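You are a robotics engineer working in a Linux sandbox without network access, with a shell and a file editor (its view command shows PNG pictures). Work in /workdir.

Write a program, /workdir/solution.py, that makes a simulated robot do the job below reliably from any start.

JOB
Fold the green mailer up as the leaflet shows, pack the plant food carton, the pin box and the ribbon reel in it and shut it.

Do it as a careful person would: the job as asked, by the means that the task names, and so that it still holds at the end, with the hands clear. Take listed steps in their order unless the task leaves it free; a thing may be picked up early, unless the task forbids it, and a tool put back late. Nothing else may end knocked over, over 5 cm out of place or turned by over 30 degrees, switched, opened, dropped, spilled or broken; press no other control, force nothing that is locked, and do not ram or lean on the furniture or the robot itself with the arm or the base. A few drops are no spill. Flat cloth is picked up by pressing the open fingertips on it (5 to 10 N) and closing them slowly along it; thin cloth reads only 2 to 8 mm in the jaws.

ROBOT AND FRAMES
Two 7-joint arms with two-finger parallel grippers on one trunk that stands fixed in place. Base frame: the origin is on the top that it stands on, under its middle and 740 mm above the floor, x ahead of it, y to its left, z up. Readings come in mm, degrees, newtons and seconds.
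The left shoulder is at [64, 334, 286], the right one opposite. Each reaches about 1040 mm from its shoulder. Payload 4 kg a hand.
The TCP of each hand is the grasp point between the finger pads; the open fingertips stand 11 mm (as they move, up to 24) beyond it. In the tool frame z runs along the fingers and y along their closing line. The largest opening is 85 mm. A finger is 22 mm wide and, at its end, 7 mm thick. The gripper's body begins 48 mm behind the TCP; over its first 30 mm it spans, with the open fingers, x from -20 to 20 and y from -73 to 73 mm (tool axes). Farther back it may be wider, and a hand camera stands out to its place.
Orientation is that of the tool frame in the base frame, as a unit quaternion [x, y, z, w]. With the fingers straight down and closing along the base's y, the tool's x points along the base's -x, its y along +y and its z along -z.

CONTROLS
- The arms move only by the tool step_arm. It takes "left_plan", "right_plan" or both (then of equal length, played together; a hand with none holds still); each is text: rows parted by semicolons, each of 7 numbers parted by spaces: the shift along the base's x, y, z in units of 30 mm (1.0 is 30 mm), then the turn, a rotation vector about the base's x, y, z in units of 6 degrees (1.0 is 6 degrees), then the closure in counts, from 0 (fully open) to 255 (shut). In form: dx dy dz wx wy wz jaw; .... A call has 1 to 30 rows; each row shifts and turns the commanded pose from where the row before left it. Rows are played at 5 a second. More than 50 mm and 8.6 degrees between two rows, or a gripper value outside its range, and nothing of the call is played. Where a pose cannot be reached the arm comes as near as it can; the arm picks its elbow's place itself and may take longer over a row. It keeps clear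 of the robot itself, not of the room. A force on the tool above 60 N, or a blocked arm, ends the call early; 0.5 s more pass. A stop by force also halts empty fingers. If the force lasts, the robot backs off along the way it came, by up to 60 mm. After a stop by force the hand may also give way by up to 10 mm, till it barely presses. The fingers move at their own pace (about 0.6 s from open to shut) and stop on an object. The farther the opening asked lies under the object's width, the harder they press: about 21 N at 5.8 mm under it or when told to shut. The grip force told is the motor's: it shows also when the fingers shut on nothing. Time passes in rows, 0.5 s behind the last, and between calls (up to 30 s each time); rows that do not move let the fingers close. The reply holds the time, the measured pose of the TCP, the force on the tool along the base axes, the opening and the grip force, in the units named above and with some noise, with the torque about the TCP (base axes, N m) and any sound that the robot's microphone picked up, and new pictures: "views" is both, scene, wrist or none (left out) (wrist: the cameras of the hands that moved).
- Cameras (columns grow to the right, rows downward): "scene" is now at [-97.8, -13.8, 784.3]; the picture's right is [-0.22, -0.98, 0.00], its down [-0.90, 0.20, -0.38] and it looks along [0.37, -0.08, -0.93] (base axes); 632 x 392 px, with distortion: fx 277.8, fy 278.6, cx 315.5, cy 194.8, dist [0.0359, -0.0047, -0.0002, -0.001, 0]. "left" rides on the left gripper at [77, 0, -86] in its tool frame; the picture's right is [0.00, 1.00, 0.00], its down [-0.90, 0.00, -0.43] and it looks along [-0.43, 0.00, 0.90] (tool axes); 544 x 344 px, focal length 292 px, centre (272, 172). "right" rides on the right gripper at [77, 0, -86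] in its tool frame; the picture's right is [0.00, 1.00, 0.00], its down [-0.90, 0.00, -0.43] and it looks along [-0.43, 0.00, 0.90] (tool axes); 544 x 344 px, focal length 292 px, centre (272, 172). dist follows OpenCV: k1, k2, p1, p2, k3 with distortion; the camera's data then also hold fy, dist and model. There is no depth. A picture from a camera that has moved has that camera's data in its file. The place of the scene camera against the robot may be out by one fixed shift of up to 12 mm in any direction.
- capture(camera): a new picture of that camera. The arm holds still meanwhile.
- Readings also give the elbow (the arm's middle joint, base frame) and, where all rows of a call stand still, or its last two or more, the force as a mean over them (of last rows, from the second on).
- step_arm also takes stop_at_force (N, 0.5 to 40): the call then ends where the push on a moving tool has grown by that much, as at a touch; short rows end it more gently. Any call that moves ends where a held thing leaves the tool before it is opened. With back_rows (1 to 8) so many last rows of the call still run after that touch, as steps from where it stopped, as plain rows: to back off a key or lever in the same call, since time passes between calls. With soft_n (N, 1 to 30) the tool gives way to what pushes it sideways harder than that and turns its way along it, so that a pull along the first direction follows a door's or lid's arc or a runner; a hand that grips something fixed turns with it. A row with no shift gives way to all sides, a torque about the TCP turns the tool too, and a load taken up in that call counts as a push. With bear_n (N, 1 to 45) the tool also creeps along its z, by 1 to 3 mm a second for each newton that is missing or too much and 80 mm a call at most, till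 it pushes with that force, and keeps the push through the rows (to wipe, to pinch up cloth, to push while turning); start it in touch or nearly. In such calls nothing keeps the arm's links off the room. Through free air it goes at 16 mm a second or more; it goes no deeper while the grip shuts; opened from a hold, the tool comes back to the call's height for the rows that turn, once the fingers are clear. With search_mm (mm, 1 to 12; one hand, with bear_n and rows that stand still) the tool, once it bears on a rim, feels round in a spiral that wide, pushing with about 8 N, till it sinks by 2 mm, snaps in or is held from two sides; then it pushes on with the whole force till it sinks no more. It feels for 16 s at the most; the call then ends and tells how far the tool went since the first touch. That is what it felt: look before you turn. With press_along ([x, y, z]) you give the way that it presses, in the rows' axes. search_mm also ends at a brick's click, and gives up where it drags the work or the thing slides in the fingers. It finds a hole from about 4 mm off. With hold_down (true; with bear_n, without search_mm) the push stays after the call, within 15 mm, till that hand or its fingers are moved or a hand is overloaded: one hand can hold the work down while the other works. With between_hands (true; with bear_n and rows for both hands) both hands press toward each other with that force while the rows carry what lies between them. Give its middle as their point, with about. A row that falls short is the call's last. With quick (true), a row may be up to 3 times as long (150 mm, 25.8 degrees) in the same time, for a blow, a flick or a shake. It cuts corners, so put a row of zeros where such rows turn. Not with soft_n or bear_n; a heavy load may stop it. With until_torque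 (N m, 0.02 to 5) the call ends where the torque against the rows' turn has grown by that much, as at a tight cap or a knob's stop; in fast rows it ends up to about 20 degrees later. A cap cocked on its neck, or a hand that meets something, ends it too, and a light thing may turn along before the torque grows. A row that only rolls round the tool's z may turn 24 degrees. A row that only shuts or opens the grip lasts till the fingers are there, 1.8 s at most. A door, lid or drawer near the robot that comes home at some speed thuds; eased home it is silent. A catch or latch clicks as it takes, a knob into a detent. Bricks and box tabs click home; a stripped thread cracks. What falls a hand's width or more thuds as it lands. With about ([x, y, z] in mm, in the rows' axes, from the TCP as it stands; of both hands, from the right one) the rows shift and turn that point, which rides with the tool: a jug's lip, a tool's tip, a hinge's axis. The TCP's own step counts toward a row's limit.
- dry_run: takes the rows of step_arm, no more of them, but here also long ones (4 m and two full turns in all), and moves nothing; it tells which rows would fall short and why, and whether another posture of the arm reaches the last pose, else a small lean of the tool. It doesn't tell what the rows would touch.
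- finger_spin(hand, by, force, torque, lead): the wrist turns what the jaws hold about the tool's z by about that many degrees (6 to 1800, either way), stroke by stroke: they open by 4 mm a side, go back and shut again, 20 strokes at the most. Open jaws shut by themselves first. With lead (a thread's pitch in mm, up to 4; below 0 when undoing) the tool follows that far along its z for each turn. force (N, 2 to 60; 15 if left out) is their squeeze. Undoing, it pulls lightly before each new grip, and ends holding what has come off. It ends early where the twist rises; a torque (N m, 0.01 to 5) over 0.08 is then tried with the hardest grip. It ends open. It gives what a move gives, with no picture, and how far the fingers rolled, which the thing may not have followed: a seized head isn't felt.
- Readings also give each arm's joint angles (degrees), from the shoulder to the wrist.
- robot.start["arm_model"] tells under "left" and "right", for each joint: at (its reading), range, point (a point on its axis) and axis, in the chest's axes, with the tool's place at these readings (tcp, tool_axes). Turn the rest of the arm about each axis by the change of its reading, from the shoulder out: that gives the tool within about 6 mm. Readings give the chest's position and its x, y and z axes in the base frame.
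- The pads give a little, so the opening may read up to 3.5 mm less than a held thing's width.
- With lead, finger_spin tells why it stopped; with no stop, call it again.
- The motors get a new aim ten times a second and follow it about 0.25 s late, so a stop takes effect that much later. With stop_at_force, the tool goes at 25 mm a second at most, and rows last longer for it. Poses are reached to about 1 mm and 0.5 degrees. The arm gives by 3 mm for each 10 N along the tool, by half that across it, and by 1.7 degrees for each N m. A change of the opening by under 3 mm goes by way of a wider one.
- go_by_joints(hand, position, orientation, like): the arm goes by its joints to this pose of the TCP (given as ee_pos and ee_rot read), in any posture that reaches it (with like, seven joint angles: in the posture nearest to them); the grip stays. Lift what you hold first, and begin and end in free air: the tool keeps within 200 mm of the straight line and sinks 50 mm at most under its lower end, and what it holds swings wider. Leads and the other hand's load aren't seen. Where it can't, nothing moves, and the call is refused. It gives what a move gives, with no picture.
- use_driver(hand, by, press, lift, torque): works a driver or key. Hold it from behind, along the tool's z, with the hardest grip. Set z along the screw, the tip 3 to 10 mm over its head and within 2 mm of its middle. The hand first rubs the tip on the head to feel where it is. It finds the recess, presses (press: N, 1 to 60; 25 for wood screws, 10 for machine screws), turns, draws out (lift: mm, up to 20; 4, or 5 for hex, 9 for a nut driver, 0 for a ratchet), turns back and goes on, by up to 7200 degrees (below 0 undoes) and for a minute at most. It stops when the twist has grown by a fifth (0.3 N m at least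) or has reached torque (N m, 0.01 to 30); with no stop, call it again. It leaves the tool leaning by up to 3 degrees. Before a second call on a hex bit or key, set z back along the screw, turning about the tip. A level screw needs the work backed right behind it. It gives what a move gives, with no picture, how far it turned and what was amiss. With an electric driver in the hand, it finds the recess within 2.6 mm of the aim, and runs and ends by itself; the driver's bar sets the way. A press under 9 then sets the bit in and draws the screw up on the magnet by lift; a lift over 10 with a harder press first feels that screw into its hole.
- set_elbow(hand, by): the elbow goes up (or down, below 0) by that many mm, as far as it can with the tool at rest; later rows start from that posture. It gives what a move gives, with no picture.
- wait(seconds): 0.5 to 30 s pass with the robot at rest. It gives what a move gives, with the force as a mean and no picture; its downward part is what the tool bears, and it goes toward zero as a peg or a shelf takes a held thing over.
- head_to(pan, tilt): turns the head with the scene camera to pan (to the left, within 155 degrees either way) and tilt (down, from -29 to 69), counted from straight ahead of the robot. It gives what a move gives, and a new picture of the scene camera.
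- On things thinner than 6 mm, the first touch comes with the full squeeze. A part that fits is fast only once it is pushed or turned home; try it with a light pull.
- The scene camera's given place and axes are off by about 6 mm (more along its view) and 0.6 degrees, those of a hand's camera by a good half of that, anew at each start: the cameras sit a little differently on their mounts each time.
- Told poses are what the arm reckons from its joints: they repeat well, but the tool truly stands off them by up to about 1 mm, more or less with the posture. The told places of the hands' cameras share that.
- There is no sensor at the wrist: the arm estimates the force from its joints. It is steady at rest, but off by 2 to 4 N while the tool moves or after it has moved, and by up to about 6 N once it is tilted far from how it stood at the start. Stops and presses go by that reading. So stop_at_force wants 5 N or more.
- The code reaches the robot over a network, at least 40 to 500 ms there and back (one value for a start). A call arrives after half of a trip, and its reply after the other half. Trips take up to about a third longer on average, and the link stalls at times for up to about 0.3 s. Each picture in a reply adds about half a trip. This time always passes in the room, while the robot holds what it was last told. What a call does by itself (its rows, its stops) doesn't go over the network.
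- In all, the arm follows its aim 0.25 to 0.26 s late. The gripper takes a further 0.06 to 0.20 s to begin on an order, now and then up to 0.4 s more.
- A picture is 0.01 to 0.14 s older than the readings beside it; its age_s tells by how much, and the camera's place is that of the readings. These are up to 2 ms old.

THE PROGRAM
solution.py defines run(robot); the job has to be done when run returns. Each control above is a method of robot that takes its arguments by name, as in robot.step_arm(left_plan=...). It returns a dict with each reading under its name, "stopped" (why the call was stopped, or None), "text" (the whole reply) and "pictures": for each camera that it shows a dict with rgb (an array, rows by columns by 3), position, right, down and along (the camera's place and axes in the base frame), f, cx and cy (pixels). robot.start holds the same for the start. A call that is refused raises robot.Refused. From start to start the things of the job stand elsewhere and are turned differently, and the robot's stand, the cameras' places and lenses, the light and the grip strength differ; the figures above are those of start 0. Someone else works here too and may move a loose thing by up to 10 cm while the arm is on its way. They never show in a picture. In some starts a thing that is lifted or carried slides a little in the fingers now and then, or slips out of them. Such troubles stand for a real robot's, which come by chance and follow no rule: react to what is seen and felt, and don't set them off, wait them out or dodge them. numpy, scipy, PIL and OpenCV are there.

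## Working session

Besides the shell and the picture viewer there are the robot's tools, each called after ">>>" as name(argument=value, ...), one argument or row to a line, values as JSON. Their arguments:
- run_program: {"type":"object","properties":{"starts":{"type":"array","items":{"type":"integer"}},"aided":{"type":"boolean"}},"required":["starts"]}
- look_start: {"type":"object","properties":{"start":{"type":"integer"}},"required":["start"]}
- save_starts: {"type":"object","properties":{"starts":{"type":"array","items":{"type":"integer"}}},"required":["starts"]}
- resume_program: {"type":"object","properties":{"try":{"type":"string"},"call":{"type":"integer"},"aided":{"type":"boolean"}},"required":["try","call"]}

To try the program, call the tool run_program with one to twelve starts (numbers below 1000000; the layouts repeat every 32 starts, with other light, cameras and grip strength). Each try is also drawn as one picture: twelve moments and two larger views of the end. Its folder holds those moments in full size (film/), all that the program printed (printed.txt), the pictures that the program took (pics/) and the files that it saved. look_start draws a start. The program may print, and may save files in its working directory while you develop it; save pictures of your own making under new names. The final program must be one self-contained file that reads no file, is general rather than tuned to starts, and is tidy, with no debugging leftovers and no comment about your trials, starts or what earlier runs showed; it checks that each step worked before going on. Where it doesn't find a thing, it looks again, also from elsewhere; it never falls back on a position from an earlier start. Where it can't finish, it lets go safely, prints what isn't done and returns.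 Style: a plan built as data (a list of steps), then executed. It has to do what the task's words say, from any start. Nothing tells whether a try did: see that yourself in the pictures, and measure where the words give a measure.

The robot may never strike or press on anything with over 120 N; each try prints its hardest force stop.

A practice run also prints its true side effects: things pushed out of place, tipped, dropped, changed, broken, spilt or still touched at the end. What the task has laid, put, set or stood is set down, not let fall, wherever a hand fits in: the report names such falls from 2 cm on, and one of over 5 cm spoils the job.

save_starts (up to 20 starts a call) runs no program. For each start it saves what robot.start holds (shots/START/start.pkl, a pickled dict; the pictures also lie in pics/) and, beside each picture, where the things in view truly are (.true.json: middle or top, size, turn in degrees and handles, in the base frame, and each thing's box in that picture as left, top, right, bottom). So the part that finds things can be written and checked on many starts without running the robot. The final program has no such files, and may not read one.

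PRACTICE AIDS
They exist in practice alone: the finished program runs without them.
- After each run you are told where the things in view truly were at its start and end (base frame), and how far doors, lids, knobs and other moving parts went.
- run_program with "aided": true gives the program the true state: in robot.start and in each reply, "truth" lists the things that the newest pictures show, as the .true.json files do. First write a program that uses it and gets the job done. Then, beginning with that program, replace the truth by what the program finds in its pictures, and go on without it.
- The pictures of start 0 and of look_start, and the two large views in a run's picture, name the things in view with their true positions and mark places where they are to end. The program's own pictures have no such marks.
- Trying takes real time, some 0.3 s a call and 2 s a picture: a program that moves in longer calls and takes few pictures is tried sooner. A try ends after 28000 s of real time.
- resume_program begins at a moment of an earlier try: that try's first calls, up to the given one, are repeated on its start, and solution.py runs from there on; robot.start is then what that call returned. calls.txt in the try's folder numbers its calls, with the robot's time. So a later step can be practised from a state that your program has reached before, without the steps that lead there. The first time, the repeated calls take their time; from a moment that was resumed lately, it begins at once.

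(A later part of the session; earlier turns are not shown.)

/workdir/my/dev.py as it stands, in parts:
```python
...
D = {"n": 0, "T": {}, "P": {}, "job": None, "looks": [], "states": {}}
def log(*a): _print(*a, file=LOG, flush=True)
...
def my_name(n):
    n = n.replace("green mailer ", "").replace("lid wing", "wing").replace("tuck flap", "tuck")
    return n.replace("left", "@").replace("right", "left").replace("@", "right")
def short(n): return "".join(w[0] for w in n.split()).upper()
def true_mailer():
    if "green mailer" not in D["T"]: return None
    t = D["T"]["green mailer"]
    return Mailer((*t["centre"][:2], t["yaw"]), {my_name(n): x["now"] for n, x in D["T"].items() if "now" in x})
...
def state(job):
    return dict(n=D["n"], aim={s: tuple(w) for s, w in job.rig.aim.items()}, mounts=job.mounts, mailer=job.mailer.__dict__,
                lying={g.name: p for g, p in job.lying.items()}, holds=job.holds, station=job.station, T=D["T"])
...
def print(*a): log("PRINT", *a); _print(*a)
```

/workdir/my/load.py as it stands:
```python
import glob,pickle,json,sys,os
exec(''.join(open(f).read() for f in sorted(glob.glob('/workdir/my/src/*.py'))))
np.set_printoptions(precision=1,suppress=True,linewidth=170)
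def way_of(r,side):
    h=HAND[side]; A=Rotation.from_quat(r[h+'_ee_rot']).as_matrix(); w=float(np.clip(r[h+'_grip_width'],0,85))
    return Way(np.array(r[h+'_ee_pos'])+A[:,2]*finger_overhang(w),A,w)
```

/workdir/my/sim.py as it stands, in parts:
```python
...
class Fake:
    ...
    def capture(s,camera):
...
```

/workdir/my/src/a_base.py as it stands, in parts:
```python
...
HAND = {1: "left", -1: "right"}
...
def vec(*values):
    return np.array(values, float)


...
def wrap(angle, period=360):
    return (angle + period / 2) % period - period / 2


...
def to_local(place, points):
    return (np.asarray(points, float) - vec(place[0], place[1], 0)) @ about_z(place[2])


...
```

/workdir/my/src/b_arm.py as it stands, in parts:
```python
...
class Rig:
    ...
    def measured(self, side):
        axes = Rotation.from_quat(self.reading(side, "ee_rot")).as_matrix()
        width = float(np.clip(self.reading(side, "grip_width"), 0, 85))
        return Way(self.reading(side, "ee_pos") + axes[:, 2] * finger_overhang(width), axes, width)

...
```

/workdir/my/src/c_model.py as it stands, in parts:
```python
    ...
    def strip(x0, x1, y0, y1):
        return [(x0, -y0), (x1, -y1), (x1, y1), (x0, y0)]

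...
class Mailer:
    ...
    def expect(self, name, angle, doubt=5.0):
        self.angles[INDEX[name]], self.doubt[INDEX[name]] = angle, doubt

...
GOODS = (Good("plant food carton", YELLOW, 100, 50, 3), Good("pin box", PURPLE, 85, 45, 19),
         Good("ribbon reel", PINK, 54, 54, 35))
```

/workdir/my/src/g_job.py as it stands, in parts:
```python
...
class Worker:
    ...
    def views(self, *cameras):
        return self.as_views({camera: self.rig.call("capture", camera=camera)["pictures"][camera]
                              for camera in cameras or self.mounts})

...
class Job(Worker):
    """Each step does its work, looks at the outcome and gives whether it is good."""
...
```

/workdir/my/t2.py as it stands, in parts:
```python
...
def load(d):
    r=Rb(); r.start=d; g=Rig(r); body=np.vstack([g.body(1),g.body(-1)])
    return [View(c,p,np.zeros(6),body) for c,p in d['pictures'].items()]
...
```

View /workdir/my/a.png

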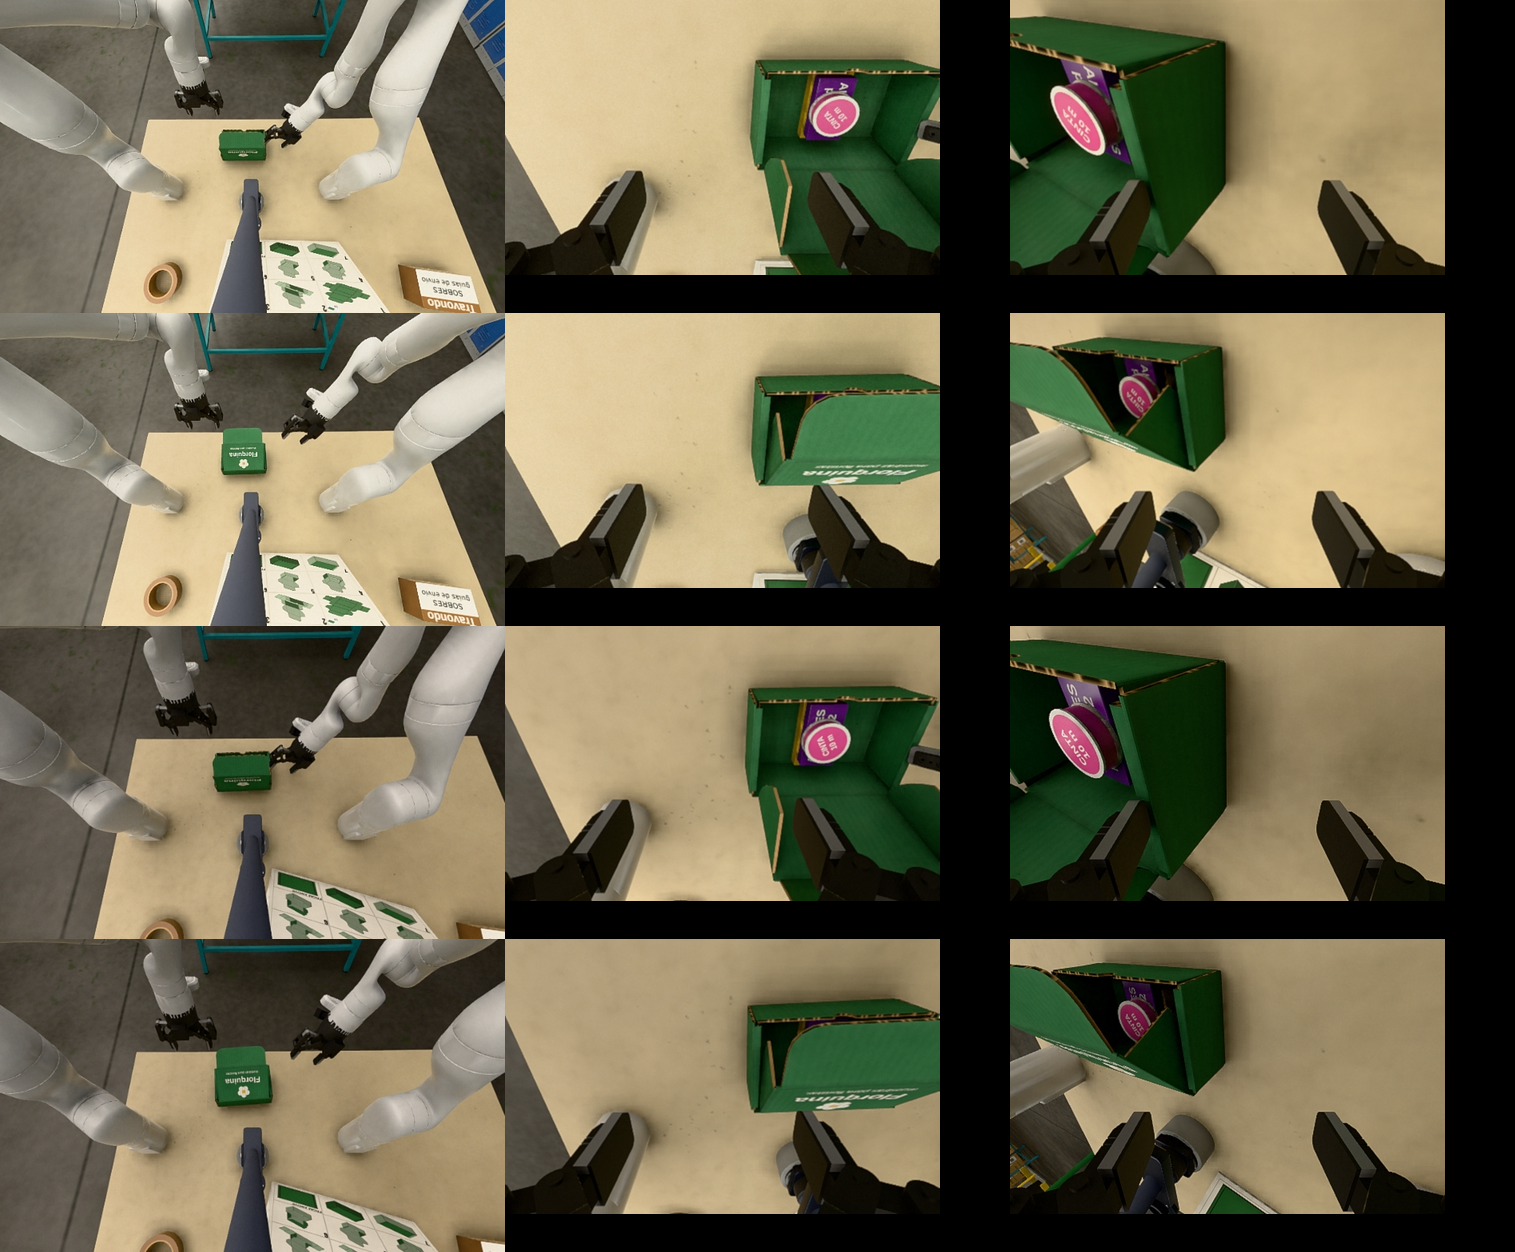

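```bash
cd /workdir && cat my/build.py; for s in 3201 3205; do grep capture runs/056_start$s/calls.txt | tail -18 | awk 'NR%3==0' | tr '\n' ';'; echo; done; head -30 my/x3.py
```

```text
"""build.py final | dev|truth [LAST|+n] [run:step ...] [x=file]"""
import sys,glob,pickle,zlib,base64
src=''.join(open(f).read() for f in sorted(glob.glob('/workdir/my/src/*.py')))
if sys.argv[1] in('dev','truth'):
    last=sys.argv[2] if len(sys.argv)>2 else '99'; res={}; extra=''
    for a in sys.argv[3:]:
        if a.startswith('x='): extra+=open('/workdir/'+a[2:]).read(); continue
        r,k=a.split(':'); d=pickle.load(open(f'/workdir/runs/{r}/state.pkl','rb')); s=pickle.loads(d['states'][int(k)])
        t=[float(l.split()[1]) for l in open(f'/workdir/runs/{r}/calls.txt') if l.split()[0]==str(s['n'])][0]
        res[t]=base64.b85encode(zlib.compress(pickle.dumps((int(k),s,d['common'])))).decode(); print('resume',r,'at call',s['n'],'t',t)
    src+=f'\nTRUTH={sys.argv[1]=="truth"}\nLAST={last!r}\nRES={res!r}\n'+open('/workdir/my/dev.py').read()+extra
open('/workdir/solution.py','w').write(src); print(len(src.splitlines()),'lines')
384 637.0 s capture;400 668.5 s capture;418 698.6 s capture;442 737.9 s capture;466 777.2 s capture;490 816.9 s capture;
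385 678.5 s capture;400 709.5 s capture;419 743.2 s capture;442 786.6 s capture;465 824.6 s capture;488 864.4 s capture;

def chunks(self, side):
    first, push = raising_back_wall(side)
    self.play(side, [first] + [push[i:i + 3] for i in range(0, 18, 3)]); return True
PLAN[12] = PLAN[12]._replace(action=chunks)
```

```bash
cd /workdir && cat > my/x4.py <<'E'

_accomplish = Job.accomplish
def first_fix(job, step):
    if not D.get("fixed"):
        D["fixed"] = True; D["T"] = {}; job.rig.aim = {s: job.rig.measured(s) for s in HAND}
        for m in job.mounts.values(): m[:] = 0
        job.views(); t = true_mailer()
        for n, x in D["T"].items():
            if "now" in x: job.mailer.expect(my_name(n), x["now"], 0.5)
        job.mailer.place = t.place.copy()
        log({short(my_name(n)): x["now"] for n, x in D["T"].items() if "now" in x})
    return _accomplish(job, step)
Job.accomplish = first_fix
_changes = changes
def changes(reply):
    o = _changes(reply); T = {short(my_name(n)): x["now"] for n, x in D["T"].items() if "now" in x}
    return " ".join(f"{k}={T.get(k)}" for k in ("FW", "BW", "L", "T")) + "".join(" " + w for w in o.split() if w.startswith("@gre"))
E
python3 my/build.py dev 24 055_start0:22 x=my/x4.py
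```

```text
resume 055_start0 at call 356 t 601.5
2135 lines
```

>>> resume_program(
  try="runs/056_start3201",
  call=384,
  aided=true,
)

```text
start 3201: the program ran to its end; ended at 704 s after 38 calls; force stops 0; side effects: none; picture: runs/057_start3201/film.png
truly, at the start (base frame, mm): green mailer middle [179.0, -11.0, 2.0], turned 101.0 degrees; green mailer inside top [175.0, -12.0, 3.0], turned 101.0 degrees; pin box middle [329.0, 94.0, 8.0], turned -80.0 degrees; ribbon reel middle [253.0, 281.0, 8.0], turned 44.0 degrees; green mailer right front ear middle [244.0, 119.0, 2.0], turned to -0.0 degrees (shut 90.0, open 0.0); green mailer front wall middle [268.0, 6.0, 2.0], turned to 0.0 degrees (shut 90.0, open 0.0); green mailer left front ear middle [289.0, -107.0, 2.0], turned to -0.0 degrees (shut 90.0, open 0.0); green mailer right outer wall middle [154.0, 114.0, 2.0], turned to -0.0 degrees (shut 90.0, open 0.0); green mailer left inner wall middle [218.0, -210.0, 2.0], turned to 0.0 degrees (shut 90.0, open 0.0); green mailer right wall top middle [147.0, 152.0, 2.0], turned to 0.0 degrees (shut 90.0, open 0.0); green mailer right inner wall middle [139.0, 188.0, 2.0], turned to 0.0 degrees (shut 90.0, open 0.0); green mailer left wall top middle [211.0, -174.0, 2.0], turned to 0.0 degrees (shut 90.0, open 0.0); green mailer left outer wall middle [203.0, -137.0, 2.0], turned to -0.0 degrees (shut 90.0, open 0.0)
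truly, at the end (base frame, mm): green mailer middle [242.0, 31.0, 2.0], turned 89.0 degrees; green mailer left wall top middle [241.0, -59.0, 71.0], turned to 89.8 degrees (shut 90.0, open 0.0); green mailer right wall top middle [243.0, 121.0, 71.0], turned to 86.6 degrees (shut 90.0, open 0.0); green mailer left front ear middle [275.0, -59.0, 36.0], turned to 89.5 degrees (shut 90.0, open 0.0); green mailer left outer wall middle [241.0, -62.0, 36.0], turned to 89.6 degrees (shut 90.0, open 0.0); green mailer left lid wing middle [235.0, -49.0, 45.0], turned to 94.0 degrees (shut 90.0, open 0.0); green mailer left inner wall middle [241.0, -55.0, 37.0], turned to 89.6 degrees (shut 90.0, open 0.0); green mailer right front ear middle [277.0, 121.0, 36.0], turned to 89.5 degrees (shut 90.0, open 0.0); green mailer right lid wing middle [237.0, 112.0, 45.0], turned to 93.8 degrees (shut 90.0, open 0.0); green mailer right outer wall middle [243.0, 125.0, 36.0], turned to 89.6 degrees (shut 90.0, open 0.0); green mailer right inner wall middle [243.0, 118.0, 37.0], turned to 92.8 degrees (shut 90.0, open 0.0); green mailer lid middle [236.0, 31.0, 70.0], turned to 93.5 degrees (shut 90.0, open 0.0); green mailer tuck flap middle [293.0, 31.0, 40.0], turned to 85.4 degrees (shut 90.0, open 0.0); green mailer front wall middle [301.0, 30.0, 36.0], turned to 86.1 degrees (shut 90.0, open 0.0); green mailer back wall middle [183.0, 32.0, 36.0], turned to 86.5 degrees (shut 90.0, open 0.0)
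truly, parts that move: green mailer right front ear turns from 90 (shut) to 0 (open) degrees: -0 at the start, -25.6 to 159.1 on the way, 89.5 at the end; green mailer front wall turns from 90 (shut) to 0 (open) degrees: 0 at the start, 0 to 145.8 on the way, 86.1 at the end; green mailer left front ear turns from 90 (shut) to 0 (open) degrees: -0 at the start, -25.6 to 158.6 on the way, 89.5 at the end; green mailer right outer wall turns from 90 (shut) to 0 (open) degrees: -0 at the start, -0.1 to 90.4 on the way, 89.6 at the end; green mailer left inner wall turns from 90 (shut) to 0 (open) degrees: 0 at the start, 0 to 123.9 on the way, 89.6 at the end; green mailer right wall top turns from 90 (shut) to 0 (open) degrees: 0 at the start, -0.1 to 91.1 on the way, 86.6 at the end; green mailer right inner wall turns from 90 (shut) to 0 (open) degrees: 0 at the start, 0 to 124.7 on the way, 92.8 at the end; green mailer left wall top turns from 90 (shut) to 0 (open) degrees: 0 at the start, 0 to 90.9 on the way, 89.8 at the end
```

```bash
cd /workdir && grep -v " J " runs/057_start3201/log.txt | cut -c1-230 | sed 's/[a-z_/]*\///'
```

```text
== 22 fold the tuck flap (call 356, cpu 1)
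357 see FW=None BW=None L=-1.4 T=-0.0
358 see FW=None BW=None L=-1.4 T=-0.0
359 see FW=None BW=None L=-1.4 T=-0.0
{'LW': 93.9, 'RW': 93.9, 'LWT': 87.4, 'RWT': 85.5, 'T': -0.0, 'LFE': 89.5, 'RFE': 89.5, 'LOW': 89.6, 'ROW': 89.6, 'RIW': 93.9, 'LIW': 92.0, 'L': -1.4}
360 t640 fly | r (-126,0,91) F(0,0,0) w80 > FW=86.3 BW=83.7 L=-1.4 T=-0.0  
363 t645 take_hold | r (-126,0,61) F(0,0,1) w80 > FW=86.3 BW=83.7 L=-1.4 T=-0.0  
364 t647 take_hold | r (-126,-1,53) F(-2,1,12) w83 > FW=86.3 BW=83.7 L=-1.4 T=-0.0  
365 t648 press | r (-127,-1,51) F(-3,1,18) w85 > FW=86.3 BW=83.7 L=-1.4 T=-0.0  
366 t649 press | r (-126,-1,51) F(-4,2,20) w85 > FW=86.3 BW=83.7 L=-1.4 T=-0.0  
367 t653 fly | l (25,70,270) F(0,-1,-1) w60 | (r F(-4,1,20)) > FW=86.3 BW=83.7 L=-1.4 T=-0.0  
369 t657 fold_tuck | l (25,70,216) F(-2,0,-4) w3 | (r F(-3,0,20)) > FW=86.3 BW=83.7 L=2.6 T=2.9  
370 t662 fold_tuck | l (25,75,193) F(2,-2,4) w3 | (r F(-1,0,20)) > FW=86.3 BW=83.6 L=-14.2 T=76.9  
371 t667 fold_tuck | l (25,16,251) F(1,3,0) w30 | (r F(-1,0,19)) > FW=86.3 BW=83.6 L=1.5 T=39.7  
372 t670 fly | l (135,-45,215) F(-1,0,0) w85 | (r F(-1,0,20)) > FW=86.3 BW=83.7 L=1.5 T=39.7  
373 see FW=86.3 BW=83.7 L=1.5 T=39.7
374 see FW=86.3 BW=83.7 L=1.5 T=39.7
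375 see FW=86.3 BW=83.7 L=1.5 T=39.7
  FIT 0.74 (242,29,90) err[1.1, -2.6, -0.0] T=4640 LBE=90/0
  FIT 0.73 (242,29,90) err[1.1, -2.6, 0.0] T=4940 LBE=90/0
== 23 shut the lid (call 375, cpu 3)
376 t675 fly | l (10,30,265) F(-2,-1,0) w0 | (r F(0,0,20)) > FW=86.3 BW=83.7 L=1.5 T=39.7  
377 t678 shut_lid | l (11,100,172) F(-3,0,-1) w0 | (r F(0,0,20)) > FW=86.3 BW=83.7 L=1.5 T=39.7  
378 t679 shut_lid | l (10,45,169) F(-1,3,2) w20 | (r F(0,0,20)) > FW=86.3 BW=88.8 L=20.5 T=39.8  
379 t680 shut_lid | l (10,-39,137) F(-1,3,0) w55 | (r F(0,0,19)) > FW=86.3 BW=88.8 L=50.5 T=42.7 @gre=242,33,2,89,0  
380 t682 shut_lid | l (10,-23,111) F(1,-4,3) w54 | (r F(0,0,19)) > FW=86.3 BW=88.8 L=53.9 T=101.7  
381 t683 shut_lid | l (10,-28,95) F(1,-3,4) w53 | (r F(0,0,18)) > FW=86.3 BW=88.8 L=64.4 T=102.5  
382 t686 shut_lid | l (9,-25,82) F(1,0,11) w55 | (r F(-2,0,18)) > FW=86.1 BW=88.8 L=79.3 T=96.1  
383 t688 shut_lid | l (10,-25,72) F(-1,2,-1) w54 > FW=86.1 BW=88.8 L=92.7 T=86.1 stopped in row 3 (left hand): the held thing left the tool; the commanded pose is now the measured one 
384 t688 after_stop | l (10,-25,72) F(0,2,2) w53 | r (-124,-1,50) F(-2,0,22) w85 > FW=86.1 BW=88.8 L=92.7 T=86.1  
385 t689 shut_lid | l (10,-24,101) F(-1,2,0) w52 | (r F(-2,0,22)) > FW=86.1 BW=88.8 L=92.7 T=86.1  
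386 t691 fly | l (10,-40,100) F(-2,2,0) w0 | (r F(-2,0,22)) > FW=86.1 BW=88.8 L=92.7 T=86.1  
387 t695 shut_lid | l (10,-40,71) F(-2,1,4) w0 | (r F(-2,0,22)) > FW=86.1 BW=88.8 L=93.4 T=85.4  
388 t696 shut_lid | l (10,-40,130) F(0,1,-1) w0 | (r F(-2,0,22)) > FW=86.1 BW=88.8 L=93.5 T=85.4  
389 t698 let_go | r (-125,0,90) F(-2,-1,-1) w81 > FW=86.1 BW=88.8 L=93.5 T=85.4 @gre=242,31,2,89,0  
390 t701 fly | l (135,-45,215) F(-1,2,-2) w85 | r (-187,-23,159) F(0,0,1) w81 > FW=86.1 BW=88.8 L=93.5 T=85.4  
392 see FW=86.1 BW=88.8 L=93.5 T=85.4
393 see FW=86.1 BW=88.8 L=93.5 T=85.4
394 see FW=86.1 BW=86.5 L=93.5 T=85.4
  FIT 0.71 (243,28,89) err[0.9, -2.7, -0.0] L=9794 RWT=85/90 RIW=94/90
  FIT 0.70 (243,28,89) err[0.9, -2.7, -0.0] L=9794 RWT=85/90 RIW=94/90
  FIT 0.72 (243,28,89) err[0.6, -2.6, 0.0] L=8894 RWT=85/90 RIW=94/90
  FIT 0.63 (243,28,89) err[0.7, -2.7, -0.0] L=8494 RWT=85/90 RIW=94/90
END 24 394 {'scene': [0.0, 0.0, 0.0, 0.0, 0.0, 0.0], 'left': [0.0, 0.0, 0.0, 0.0, 0.0, 0.0], 'right': [0.0, 0.0, 0.0, 0.0, 0.0, 0.0]}
```

```bash
cd /workdir && cat > my/t15.py <<'E'
exec(open('/workdir/my/load.py').read())
import sys
for d in sorted(sum((glob.glob('/workdir/runs/'+a) for a in sys.argv[1:]),[])):
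    S=pickle.load(open(d+'/state.pkl','rb'))
    if 23 not in S['states']: continue
    T=pickle.loads(S['states'][23])['T']; m=T['green mailer']; pl=vec(*m['centre'][:2],m['yaw'])
    L=[l for l in open(d+'/log.txt') if 'shut_lid |' in l]
    print(d[-12:],[(*to_local(pl,T[g.name]['centre']).round().astype(int).tolist(),round(wrap(T[g.name]['yaw']-pl[2]-90,180))) for g in GOODS if g.name in T],[l.split('|')[1].strip() for l in L[5:7]])
E
python3 my/t15.py '057*' '055*' '051*'
```

```text
/051_start19 [(-1, 0, 11, 0), (-1, 0, 27, 0), (-1, 0, 43, 50)] ['l (10,-24,77) F(1,0,1) w52', 'l (10,-25,72) F(0,-1,3) w52']
s/051_start2 [(-1, -1, 11, -1), (-2, -2, 27, -1), (-1, -1, 43, -80)] ['l (9,-25,77) F(-2,-2,4) w52', 'l (9,-24,72) F(-3,-1,4) w52']
/051_start21 [(0, -2, 11, 0), (0, -3, 27, 0), (0, -3, 43, 64)] ['l (10,-25,78) F(2,-1,5) w53', 'l (10,-24,72) F(1,0,1) w52']
/051_start25 [(0, 0, 11, 0), (0, -1, 27, 0), (0, -1, 43, 37)] ['l (10,-24,77) F(-1,-2,4) w52', 'l (10,-24,71) F(-1,-1,4) w52']
s/055_start0 [(2, -2, 11, 0), (2, -2, 27, 0), (3, -1, 43, -75)] ['l (9,-25,79) F(2,-3,4) w53', 'l (9,-25,74) F(2,-2,5) w54']
/055_start10 [(0, -1, 11, 0), (0, -2, 27, 0), (1, -1, 43, 76)] ['l (9,-25,78) F(1,-5,3) w54', 'l (10,-25,72) F(-1,-3,4) w53']
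/055_start11 [(0, -1, 11, 0), (1, -2, 27, -1), (1, 1, 43, 9)] ['l (10,-25,78) F(-1,0,4) w52', 'l (10,-24,72) F(-3,3,3) w52']
/055_start14 [(0, 1, 11, -1), (0, -2, 27, 0), (0, -2, 43, -81)] ['l (9,-23,78) F(0,0,3) w53', 'l (9,-24,72) F(-2,1,2) w52']
/055_start15 [(0, -3, 11, 0), (0, -3, 27, 0), (-1, -3, 43, 39)] ['l (10,-25,77) F(0,1,5) w52', 'l (10,-24,73) F(1,2,7) w52']
/055_start17 [(-1, -2, 11, 0), (0, -2, 27, 0), (0, -1, 43, -58)] ['l (10,-25,76) F(0,-3,5) w52', 'l (10,-24,73) F(0,-2,9) w53']
/055_start21 [(0, 0, 11, 0), (0, -2, 27, 1), (0, -3, 43, 64)] ['l (10,-24,77) F(1,1,4) w53', 'l (10,-24,72) F(1,1,4) w52']
/055_start23 [(-2, -1, 11, 0), (-2, -2, 27, 0), (-1, -1, 43, -83)] ['l (9,-25,77) F(0,-3,7) w52', 'l (9,-25,72) F(-1,0,6) w52']
/055_start26 [(1, -2, 11, 1), (0, -2, 27, 1), (0, -1, 43, -36)] ['l (10,-24,76) F(1,-1,4) w53', 'l (10,-24,72) F(2,-1,4) w53']
s/055_start3 [(0, -1, 11, 0), (-1, -1, 27, 1), (-2, -1, 43, 10)] ['l (9,-25,78) F(0,-2,4) w53', 'l (9,-25,72) F(0,-1,3) w52']
s/055_start6 [(0, -2, 11, 0), (0, -1, 27, 0), (0, -1, 43, -69)] ['l (10,-26,78) F(-1,-1,4) w54', 'l (9,-26,73) F(-2,-2,4) w54']
s/055_start7 [(0, -2, 11, 1), (-1, -2, 27, 0), (0, -2, 43, 76)] ['l (9,-25,77) F(-3,-2,4) w52', 'l (9,-24,71) F(-2,-2,3) w52']
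57_start3201 [(0, -2, 11, 0), (0, -2, 27, 0), (-1, -1, 43, 45)] ['l (9,-25,82) F(1,0,11) w55', 'l (10,-25,72) F(-1,2,-1) w54 > FW=86.1 BW=88.8 L=92.7 T=86.1 stopped in row 3 (left hand): the held thing left the tool; the commanded pose is now the measured one']
```

```bash
cd /workdir && sed -n '400,443p' runs/056_start3201/calls.txt | tr '\n' ';'; echo; sed -n '400,421p' runs/056_start3205/calls.txt | tr '\n' ';'; cat > solution.py <<'E'
def run(robot):
    T = {}
    for c in ("scene", "left", "right"):
        for t in robot.capture(camera=c)["truth"]:
            T[t["name"]] = t
    f = open("log.txt", "w")
    for n, t in T.items():
        print(n, t.get("centre"), t.get("yaw"), t.get("now"), t.get("tilt"), file=f)
    print({k: v for k, v in robot.start.items() if "ee_pos" in k or "force" in k or "width" in k or k == "stopped"}, file=f)
E
```

```text
400 668.5 s capture;401 672.3 s step_arm;402 674.4 s step_arm;403 675.9 s step_arm;404 677.4 s step_arm;405 679.4 s step_arm;406 680.5 s step_arm;407 682.3 s step_arm;408 683.6 s step_arm;409 684.5 s step_arm;410 686.0 s step_arm;411 690.5 s step_arm;412 691.6 s step_arm;413 693.0 s step_arm;414 696.1 s step_arm;415 697.9 s go_by_joints;416 698.1 s capture;417 698.3 s capture;418 698.6 s capture;419 700.9 s step_arm;420 702.8 s step_arm;421 704.4 s step_arm;422 706.0 s step_arm;423 707.0 s step_arm;424 710.1 s step_arm;425 711.6 s go_by_joints;426 713.7 s step_arm;427 715.2 s step_arm;428 716.7 s step_arm;429 718.2 s step_arm;430 719.3 s step_arm;431 721.1 s step_arm;432 722.4 s step_arm;433 723.3 s step_arm;434 725.2 s step_arm;435 729.7 s step_arm;436 730.8 s step_arm;437 732.2 s step_arm;438 735.3 s step_arm;439 737.2 s go_by_joints;440 737.4 s capture;441 737.6 s capture;442 737.9 s capture;443 740.3 s step_arm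;
400 709.5 s capture;401 714.0 s step_arm;402 715.5 s go_by_joints;403 717.6 s step_arm;404 719.2 s step_arm;405 721.5 s step_arm;406 723.0 s step_arm;407 724.1 s step_arm;408 726.1 s step_arm;409 727.4 s step_arm;410 728.3 s step_arm;411 729.9 s step_arm;412 734.4 s step_arm;413 735.7 s step_arm;414 737.2 s step_arm;415 740.5 s step_arm;416 742.4 s go_by_joints;417 742.6 s capture;418 742.9 s capture;419 743.2 s capture;420 745.7 s step_arm;421 747.6 s step_arm;
```

>>> resume_program(
  try="runs/056_start3201",
  call=408,
  aided=true,
)

```text
start 3201: the program ran to its end; ended at 684 s after 3 calls; force stops 0; side effects: sample box lid is still touched; sample box flap is still touched; sample box left roll is still touched; picture: runs/058_start3201/film.png
truly, at the start (base frame, mm): green mailer middle [179.0, -11.0, 2.0], turned 101.0 degrees; green mailer inside top [175.0, -12.0, 3.0], turned 101.0 degrees; pin box middle [329.0, 94.0, 8.0], turned -80.0 degrees; ribbon reel middle [253.0, 281.0, 8.0], turned 44.0 degrees; green mailer right front ear middle [244.0, 119.0, 2.0], turned to -0.0 degrees (shut 90.0, open 0.0); green mailer front wall middle [268.0, 6.0, 2.0], turned to 0.0 degrees (shut 90.0, open 0.0); green mailer left front ear middle [289.0, -107.0, 2.0], turned to -0.0 degrees (shut 90.0, open 0.0); green mailer right outer wall middle [154.0, 114.0, 2.0], turned to -0.0 degrees (shut 90.0, open 0.0); green mailer left inner wall middle [218.0, -210.0, 2.0], turned to 0.0 degrees (shut 90.0, open 0.0); green mailer right wall top middle [147.0, 152.0, 2.0], turned to 0.0 degrees (shut 90.0, open 0.0); green mailer right inner wall middle [139.0, 188.0, 2.0], turned to 0.0 degrees (shut 90.0, open 0.0); green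 mailer left wall top middle [211.0, -174.0, 2.0], turned to 0.0 degrees (shut 90.0, open 0.0); green mailer left outer wall middle [203.0, -137.0, 2.0], turned to -0.0 degrees (shut 90.0, open 0.0)
truly, at the end (base frame, mm): pin box middle [240.0, 31.0, 27.0], turned -178.0 degrees; ribbon reel middle [240.0, 30.0, 43.0], turned 47.0 degrees; green mailer lid middle [229.0, 31.0, 75.0], turned to 91.7 degrees (shut 90.0, open 0.0); green mailer left wall top middle [241.0, -58.0, 71.0], turned to 85.6 degrees (shut 90.0, open 0.0); green mailer left outer wall middle [241.0, -62.0, 36.0], turned to 90.3 degrees (shut 90.0, open 0.0); green mailer left inner wall middle [241.0, -54.0, 37.0], turned to 93.8 degrees (shut 90.0, open 0.0); green mailer left lid wing middle [233.0, -49.0, 49.0], turned to 93.8 degrees (shut 90.0, open 0.0); green mailer tuck flap middle [311.0, 34.0, 65.0], turned to 31.7 degrees (shut 90.0, open 0.0); green mailer left front ear middle [273.0, -57.0, 35.0], turned to 90.2 degrees (shut 90.0, open 0.0); green mailer front wall middle [295.0, 33.0, 36.0], turned to 89.3 degrees (shut 90.0, open 0.0); green mailer right wall top middle [236.0, 122.0, 71.0], turned to 86.9 degrees (shut 90.0, open 0.0); green mailer back wall middle [178.0, 30.0, 36.0], turned to 83.6 degrees (shut 90.0, open 0.0); green mailer right outer wall middle [236.0, 125.0, 36.0], turned to 89.6 degrees (shut 90.0, open 0.0)
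truly, parts that move: green mailer right front ear turns from 90 (shut) to 0 (open) degrees: -0 at the start, -0 to 89.5 on the way, 89.5 at the end; green mailer front wall turns from 90 (shut) to 0 (open) degrees: 0 at the start, 0 to 89.3 on the way, 89.3 at the end; green mailer left front ear turns from 90 (shut) to 0 (open) degrees: -0 at the start, -0 to 90.3 on the way, 90.2 at the end; green mailer right outer wall turns from 90 (shut) to 0 (open) degrees: -0 at the start, -0 to 89.6 on the way, 89.6 at the end; green mailer left inner wall turns from 90 (shut) to 0 (open) degrees: 0 at the start, 0 to 93.9 on the way, 93.8 at the end; green mailer right wall top turns from 90 (shut) to 0 (open) degrees: 0 at the start, 0 to 87.4 on the way, 86.9 at the end; green mailer right inner wall turns from 90 (shut) to 0 (open) degrees: 0 at the start, 0 to 92.5 on the way, 92.5 at the end; green mailer left wall top turns from 90 (shut) to 0 (open) degrees: 0 at the start, 0 to 85.6 on the way, 85.6 at the end
```

```bash
cd /workdir && cat runs/058_start3201/log.txt
```

```text
green mailer [238.0, 32.0, 2.0] 92.0 None 0
plant food carton [240.0, 31.0, 11.0] -179.0 None 0
pin box [240.0, 31.0, 27.0] -178.0 None 0
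ribbon reel [240.0, 30.0, 43.0] 47.0 None 0
green mailer lid [229.0, 31.0, 75.0] None 91.7 None
green mailer left wall top [241.0, -58.0, 71.0] None 85.6 None
green mailer left outer wall [241.0, -62.0, 36.0] None 90.3 None
green mailer left inner wall [241.0, -54.0, 37.0] None 93.8 None
green mailer left lid wing [233.0, -49.0, 49.0] None 93.8 None
green mailer tuck flap [311.0, 34.0, 65.0] None 31.7 None
green mailer left front ear [273.0, -57.0, 35.0] None 90.2 None
green mailer left back ear [206.0, -59.0, 37.0] None 90.9 None
green mailer front wall [295.0, 33.0, 36.0] None 89.3 None
green mailer right wall top [236.0, 122.0, 71.0] None 86.9 None
green mailer right lid wing [229.0, 112.0, 49.0] None 93.8 None
green mailer right inner wall [236.0, 118.0, 37.0] None 92.5 None
green mailer right front ear [268.0, 123.0, 35.0] None 89.5 None
green mailer back wall [178.0, 30.0, 36.0] None 83.6 None
green mailer right outer wall [236.0, 125.0, 36.0] None 89.6 None
{'stopped': None, 'left_ee_pos': [264.7, 39.8, 96.0], 'left_wrist_force': [-1.1, -0.3, 10.2], 'left_grip_width': 53.2, 'left_gripper_force': 2.1, 'right_ee_pos': [241.2, -101.5, 60.4], 'right_wrist_force': [-1.2, -1.7, 17.8], 'right_grip_width': 85.2, 'right_gripper_force': 10.6}
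```

```bash
cd /workdir && python3 my/build.py final && wc -l solution.py && cat my/src/e_moves.py
```

```text
2020 lines
2020 solution.py
# ---------------------------------------------------------------- hand movements
# Each function gives waypoints in the mailer's frame, or a list of strokes made of such
# waypoints, for the hand of side s. Card springs back, so flaps are bent well past square.

Flap = namedtuple("Flap", "hinge out length axes")


def extent(axes, direction, width=0):
    """How far the fingers' ends stand out from their middle in a direction."""
    return 11 * abs(axes[:, 0] @ direction) + (6 + width / 2) * abs(axes[:, 1] @ direction)


def off_contact(axes, normal):
    """From where shut fingers touch a face with this normal to the middle of their ends."""
    return axes[:, :2] @ (vec(11, 6) * np.tanh(8 * normal @ axes[:, :2]))


def watching(s, roll=0):
    return Way(vec(135 * s, -45, 215), leaning(6, 0, roll * s - 90), 85)


def watching_from_aside(s):
    return leaning_on_side_wall(s)[-1].backed(130)


def holding_down(x, y, lean, width):
    axes = leaning(lean)
    down = Way(vec(x, y, 3 + extent(axes, UP)), axes, width)
    return [down.shifted(z=107), down.shifted(z=12), down.shifted(z=-8, rows=4)]


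def feeling_edge(flap):
    return [at_edge(flap, flap.length + 8, 100), at_edge(flap, flap.length + 8, 12),
            at_edge(flap, flap.length + 6, -2, 3), at_edge(flap, flap.length - 4, -2, 4)]


def lifting_edge(flap, radius, top):
    """Push on the flap's edge and take it up by friction."""
    return [at_edge(flap, radius * cosd(a), (radius + 2) * sind(a) - 2)
            for a in (0, 3, 7, 12, *np.linspace(18, top, 7))]


def at_edge(flap, distance, height, rows=1):
    tip = flap.hinge + flap.out * (distance + extent(flap.axes, flap.out)) + UP * (height + extent(flap.axes, UP))
    return Way(tip, flap.axes, 0, rows)


def behind_flap(flap, angle, radius, rows=1):
    normal = flap.out * sind(angle) - UP * cosd(angle)
    tip = (flap.hinge + 1.5 * (UP + normal) + radius * (flap.out * cosd(angle) + UP * sind(angle))
           + off_contact(flap.axes, normal if angle > 90 else flap.out))
    tip[2] = max(tip[2], extent(flap.axes, UP) + 4)
    return Way(tip, flap.axes, 0, rows)


def bending_over(lifted, flap, angle, seconds):
    """Go round behind a lifted flap, push it over to the angle, hold it there and let it come back."""
    length, radius = flap.length, flap.length - 13
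    there = [behind_flap(lifted, 65, length + 8), behind_flap(lifted, 45, length + 14),
             behind_flap(flap, 45, length + 14), behind_flap(flap, 9, length + 10), behind_flap(flap, 12, length - 6)]
    there += [behind_flap(flap, a, radius + np.interp(a, [20, 70, 100], [3, -6, 0]))
              for a in np.linspace(22, angle, 12)]
    back = [behind_flap(flap, a, radius) for a in np.linspace(angle, 0.6 * angle - 8, 5)[1:]]
    return [there, [behind_flap(flap, angle, radius, 5 * seconds)],
            back + [behind_flap(flap, 0.6 * angle - 12, length + 25)]]


def front_wall_flap(s, x=22, lean=0):
    return Flap(vec(x * s, -56.5, 0), vec(0, -1, 0), 69, leaning(lean, lean * s))


def inner_wall_flap(s):
    return Flap(vec(169.2 * s, 0, 0), vec(s, 0, 0), 66, leaning(22))


def back_ear_flap(s, y=79, outward=0):
    return Flap(vec(90 * s, y, 0), vec(s, 0, 0), 50.5, leaning(30, outward * s))


def sweeping_front_ear(s, angle=158):
    axes = leaning(10)

    def at(a, rows=1):
        normal = vec(s * sind(a), -cosd(a), 0)
        hinge = vec(90 * s, np.interp(a, [40, 90, 150], [-57, -62, -70]), np.interp(a, [15, 45], [22, 35]))
        tip = hinge + np.interp(a, [0, 60, 120], [41, 44, 38]) * vec(s * cosd(a), sind(a), 0)
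        return Way(tip + 1.5 * normal + off_contact(axes, normal) * vec(1, 1, 0), axes, 0, rows)

    before = Way(vec(131 * s, -122, 22), axes)
    return [[before.shifted(z=80), before] + [at(a) for a in np.linspace(-10, 45, 6)],
            [at(a) for a in np.linspace(55, angle, 10)] + [at(angle, 18)],
            [at(a) for a in np.linspace(angle, 80, 5)[1:]] + [at(80).shifted(z=75)]]


def righting_front_wall(s, further=0.0):
    def at(y, z, rows=1):
        return Way(vec(75 * s, y, z), leaning(10), 0, rows)

    return [[at(-122, 100), at(-122, 44), at(-76, 46), at(-67 + further, 46, 3)], [at(-85, 50), at(-90, 100)]]


def taking_back_ear(s):
    pinch = Way(vec(91 * s, 92, 26), leaning(25))
    return [pinch.shifted(z=70, width=40), pinch.but(width=40), pinch.but(rows=4), pinch.but(rows=2)]


def raising_back_wall(s, start=0.0, angle=84.5):
    """The wall is pushed up by the rear edge of its folded ear."""
    def at(a, push, rows=1):
        axes = leaning(np.interp(a, [0, 60], [3, 18]))
        along, above = 65 - push, np.interp(a, [20, 80], [12, 25])
        contact = vec(90.5 * s, 56.5 + along * cosd(a) - above * sind(a), 1.5 + along * sind(a) + above * cosd(a))
        return Way(contact - 11 * axes[:, 0], axes, 0, rows)

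    return [[at(start, -10).shifted(z=75), at(start, -10), at(start, 4, 3)],
            [at(a, 6) for a in np.linspace(start + 5, angle, 18)]]


def leaving_floor(s):
    return [[Way(vec(23 * s, 0, 20), leaning(12), 50), Way(vec(30 * s, 0, 50), leaning(15), 40),
             Way(vec(50 * s, 0, 90), leaning(15), 30), taking_raised_ear(s)[0]]]


def taking_raised_ear(s):
    """The jaws shut just clear of the floor, on which they then bear."""
    pinch = Way(vec(90 * s, 26, 7.3), leaning(17))
    return [pinch.shifted(0, -25, 82, width=30), pinch.shifted(z=2, width=30),
            pinch.but(width=12, rows=2), pinch, pinch.but(rows=2)]


def astride_side(s, x, z, outward=0.0, width=0.0, lean=28.0, rows=1):
    """The inner finger's end is at (x, z); the outer finger is outside the side wall."""
    inner = vec(s * x, 8, z + 11 * sind(lean))
    return Way(inner + vec(s * cosd(outward), 0, -sind(outward)) * width / 2, leaning(lean, s * outward), width, rows)


def raising_side(s):
    """Get under the inner wall and stand the outer wall up by it."""
    def under(wall, flap, width):
        crease = vec(93.2, 1.5) + 76 * vec(cosd(wall), sind(wall))
        along = vec(cosd(wall + flap), sind(wall + flap))
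        x, z = crease + (48 * along if wall + flap > 65 else 66 * along - 18 * vec(cosd(65), sind(65)))
        return astride_side(s, x + 8, z - 6, 25, width, np.interp(wall, [30, 90], [18, 28]))

    stages = ((0, 25, 0), (0, 33, 0), (0, 42, 0), (0, 50, 5), (5, 55, 15), (12, 60, 25), (20, 60, 35),
              (30, 60, 45), (42, 60, 58), (54, 60, 58), (66, 60, 62), (78, 60, 70), (88, 65, 76))
    return [[astride_side(s, 246, z, 25, 0, 18) for z in (100, 9)] + [under(*stage) for stage in stages],
            [astride_side(s, x, z, 25, width) for x, z, width in ((42, 80, 74), (41, 78, 60), (42, 76, 58))]]


def raising_sprung_side(s):
    """Stand up a side wall that has been folded and has sprung half open."""
    return [[astride_side(s, x, z, 25, 58) for x, z in ((125, 120), (113, 97), (95, 85), (73, 78), (42, 76))]]


def rolling_side_in(s):
    """Roll the inner wall over the ears and down, till its tabs are over their slots."""
    def rolled(angle, radius):
        outward = np.interp(angle, [190, 225, 250], [25, 8, 0])
        x = 86.2 + radius * cosd(angle) + 1.5 * sind(angle)
        z = 71 + radius * sind(angle) - 1.5 * cosd(angle) - 5 * abs(sind(angle))
        return astride_side(s, x, z, outward, (96.5 - x) / cosd(outward))

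    return [[rolled(angle, 48) for angle in (183, 192, 205)],
            [rolled(angle, 50) for angle in (218, 230, 242, 252, 259, 265, 268)],
            [astride_side(s, 85.7, 20, 0, 8, rows=rows) for rows in (1, 3)]]


def pushing_side_home(s, pinch):
    """The palm pushes the tabs into their slots; the jaws keep the opening that they have."""
    def astride(*stations):
        return [astride_side(s, 90.2 - width / 2, z, 0, width, rows=rows) for z, width, rows in stations]

    return [astride((10, pinch, 2), (-8, pinch, 7), (-8, pinch, 4)),
            astride((6, pinch, 2), (8, 30, 3), (40, 30, 1)) + [astride_side(s, 75, 95, 0, 30).shifted(y=-30)]]


def seating_side(s):
    top = Way(vec(89 * s, -20, 68), leaning(22))
    return [[top.shifted(z=35), top.shifted(z=16), top.but(rows=5)], [top.shifted(z=12, rows=2), top.shifted(z=35)]]


def taking_side_wall(s, y):
    pinch = Way(vec(89.7 * s, y, 45), leaning(25))
    return [pinch.shifted(0, -20, 55, width=30), pinch.but(width=30), pinch.but(rows=4), pinch.shifted(z=-4, rows=2)]


def leaning_on_side_wall(s):
    """One finger of the open hand rests on the wall; the rest of the hand is clear of the lid."""
    rest = Way(vec(91 * s, 0, 66) + 40 * vec(s * cosd(28), 0, -sind(28)), leaning(10, 28 * s), 80)
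    return [rest.shifted(z=44), rest.shifted(z=14), rest.but(rows=4)]


def sweeping_wing(s, lid_y=69.0, lift=True):
    """lid_y is where the lid stands at the height of the wing's tip."""
    def at(a, radius, rows=1):
        tip = vec(s * (82 + radius * cosd(a) + np.interp(a, [110, 150], [7, 0])),
                  lid_y - radius * sind(a) + np.interp(a, [40, 118, 175], [7, -8.5, -1]), 122)
        return Way(tip, leaning(35), 0, rows)

    if lift:
        start = [[at(0, 80), at(0, 63), at(0, 54, 3)], [at(a, 54) for a in (5, 10, 16, 23, 30, 40, 50, 60)]]
    else:
        start = [[at(0, 80), at(0, 46), at(30, 46), at(55, 48)]]
    return start + [[at(70, 50), at(85, 46)] + [at(a, 44) for a in (100, 115, 130, 145)],
                    [at(160, 44), at(175, 44), at(175, 44, 7)],
                    [at(a, 44) for a in (150, 125, 100, 80)] + [at(60, 80)]]


def across(s, lean):
    """Axes of a hand whose jaws close along the mailer's Y."""
    return leaning(lean, 0, 90 + 90 * s)


def bending_tuck(s, hinge_y=63.7, lid=-7.0):
    """Pinch the upright tuck flap and bend it forward; lid is the lid's forward lean."""
    def at(lean, fold, width=0, height=37, rows=1):
        tip = (vec(25 * s, hinge_y, 70) + 109.6 * vec(0, -sind(lean), cosd(lean))
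               + height * vec(0, -sind(lean + fold), cosd(lean + fold)))
        return Way(tip, across(s, lean + fold), width, rows)

    return [[at(lid, -lid, 60, 90), at(lid, -lid, 60), at(lid, -lid, rows=4)],
            [at(*angles) for angles in np.linspace((lid, -lid), (-25, 82), 8)] + [at(-25, 82, rows=8)],
            [at(-15, 62), at(-5, 42), at(-5, 42, 30, rows=3), at(-5, 42, 30, 90)]]


def on_lid(s, y, z, lean, width, rows=1):
    """The front finger's end is at (y, z)."""
    return Way(vec(10 * s, y, z) + width / 2 * vec(0, cosd(lean), sind(lean)), across(s, lean), width, rows)


def shutting_lid(s):
    """The rear finger pushes the lid down while the front one steers the tuck behind the front wall."""
    strokes = (((30, 265, 10, 0), (100, 250, 10, 0), (100, 172, 10, 0)),
               ((70, 174, 8, 0), (35, 168, 4, 20)),
               ((5, 155, 0, 45), (-20, 140, 0, 55), (-45, 138, 0, 55), (-66, 136, 0, 55)),
               ((-63, 126, 6, 56), (-57, 116, 12, 56), (-51, 107, 18, 54), (-44, 99, 23, 52)),
               ((-46, 90, 27, 52), (-48, 80, 31, 52)),
               ((-49, 78, 20, 52), (-50, 77, 10, 52), (-50, 76, 0, 52)),
               ((-50, 71, 0, 52, 3),),
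               ((-50, 100, 0, 52),))
    return [[on_lid(s, *station) for station in stroke] for stroke in strokes]


def pressing_lid(s):
    return [[on_lid(s, -40, z, 0, 0, rows) for z, rows in ((100, 3), (80, 1), (70.5, 3), (70.5, 12))],
            [on_lid(s, -40, 130, 0, 0)]]


def opened(way, width):
    """The same place of the hand with the jaws this far open."""
    return way.backed(finger_overhang(way.width) - finger_overhang(width), width=width, squeeze=False)


def gripping(good, lean):
    """The hold on a good, in a frame under its middle that has X toward the hand's camera."""
    return Way(UP * (3.5 + 11 * abs(sind(lean))), turn([0, lean, 0]) @ hanging(0), good.width, 1, True)


def reaching_for(grip):
    open_hand = grip.but(width=min(grip.width + 28, 85), squeeze=False)
    return [open_hand.backed(distance) for distance in (110, 65, 24, 0)]


def lowering_in(good, lean):
    """The jaws have room to open only along the box, so a good goes in crosswise."""
    grip = gripping(good, lean).at(vec(0, -2, -90))
    return [grip.shifted(y=-23, z=105)] + [grip.shifted(z=z) for z in (90, good.level + 14, good.level - 1)]


def standing_aside(s):
    """Places (base frame) at which a hand is out of the way and sees its side of the bench."""
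    return [Way(vec(x, y * s, 370), turn([0, 18, 0]) @ hanging(0), 85) for x, y in ((410, 450), (350, 330), (290, 240))]


def joined(*stroke_lists):
    return [way for strokes in stroke_lists for stroke in strokes for way in stroke]
```

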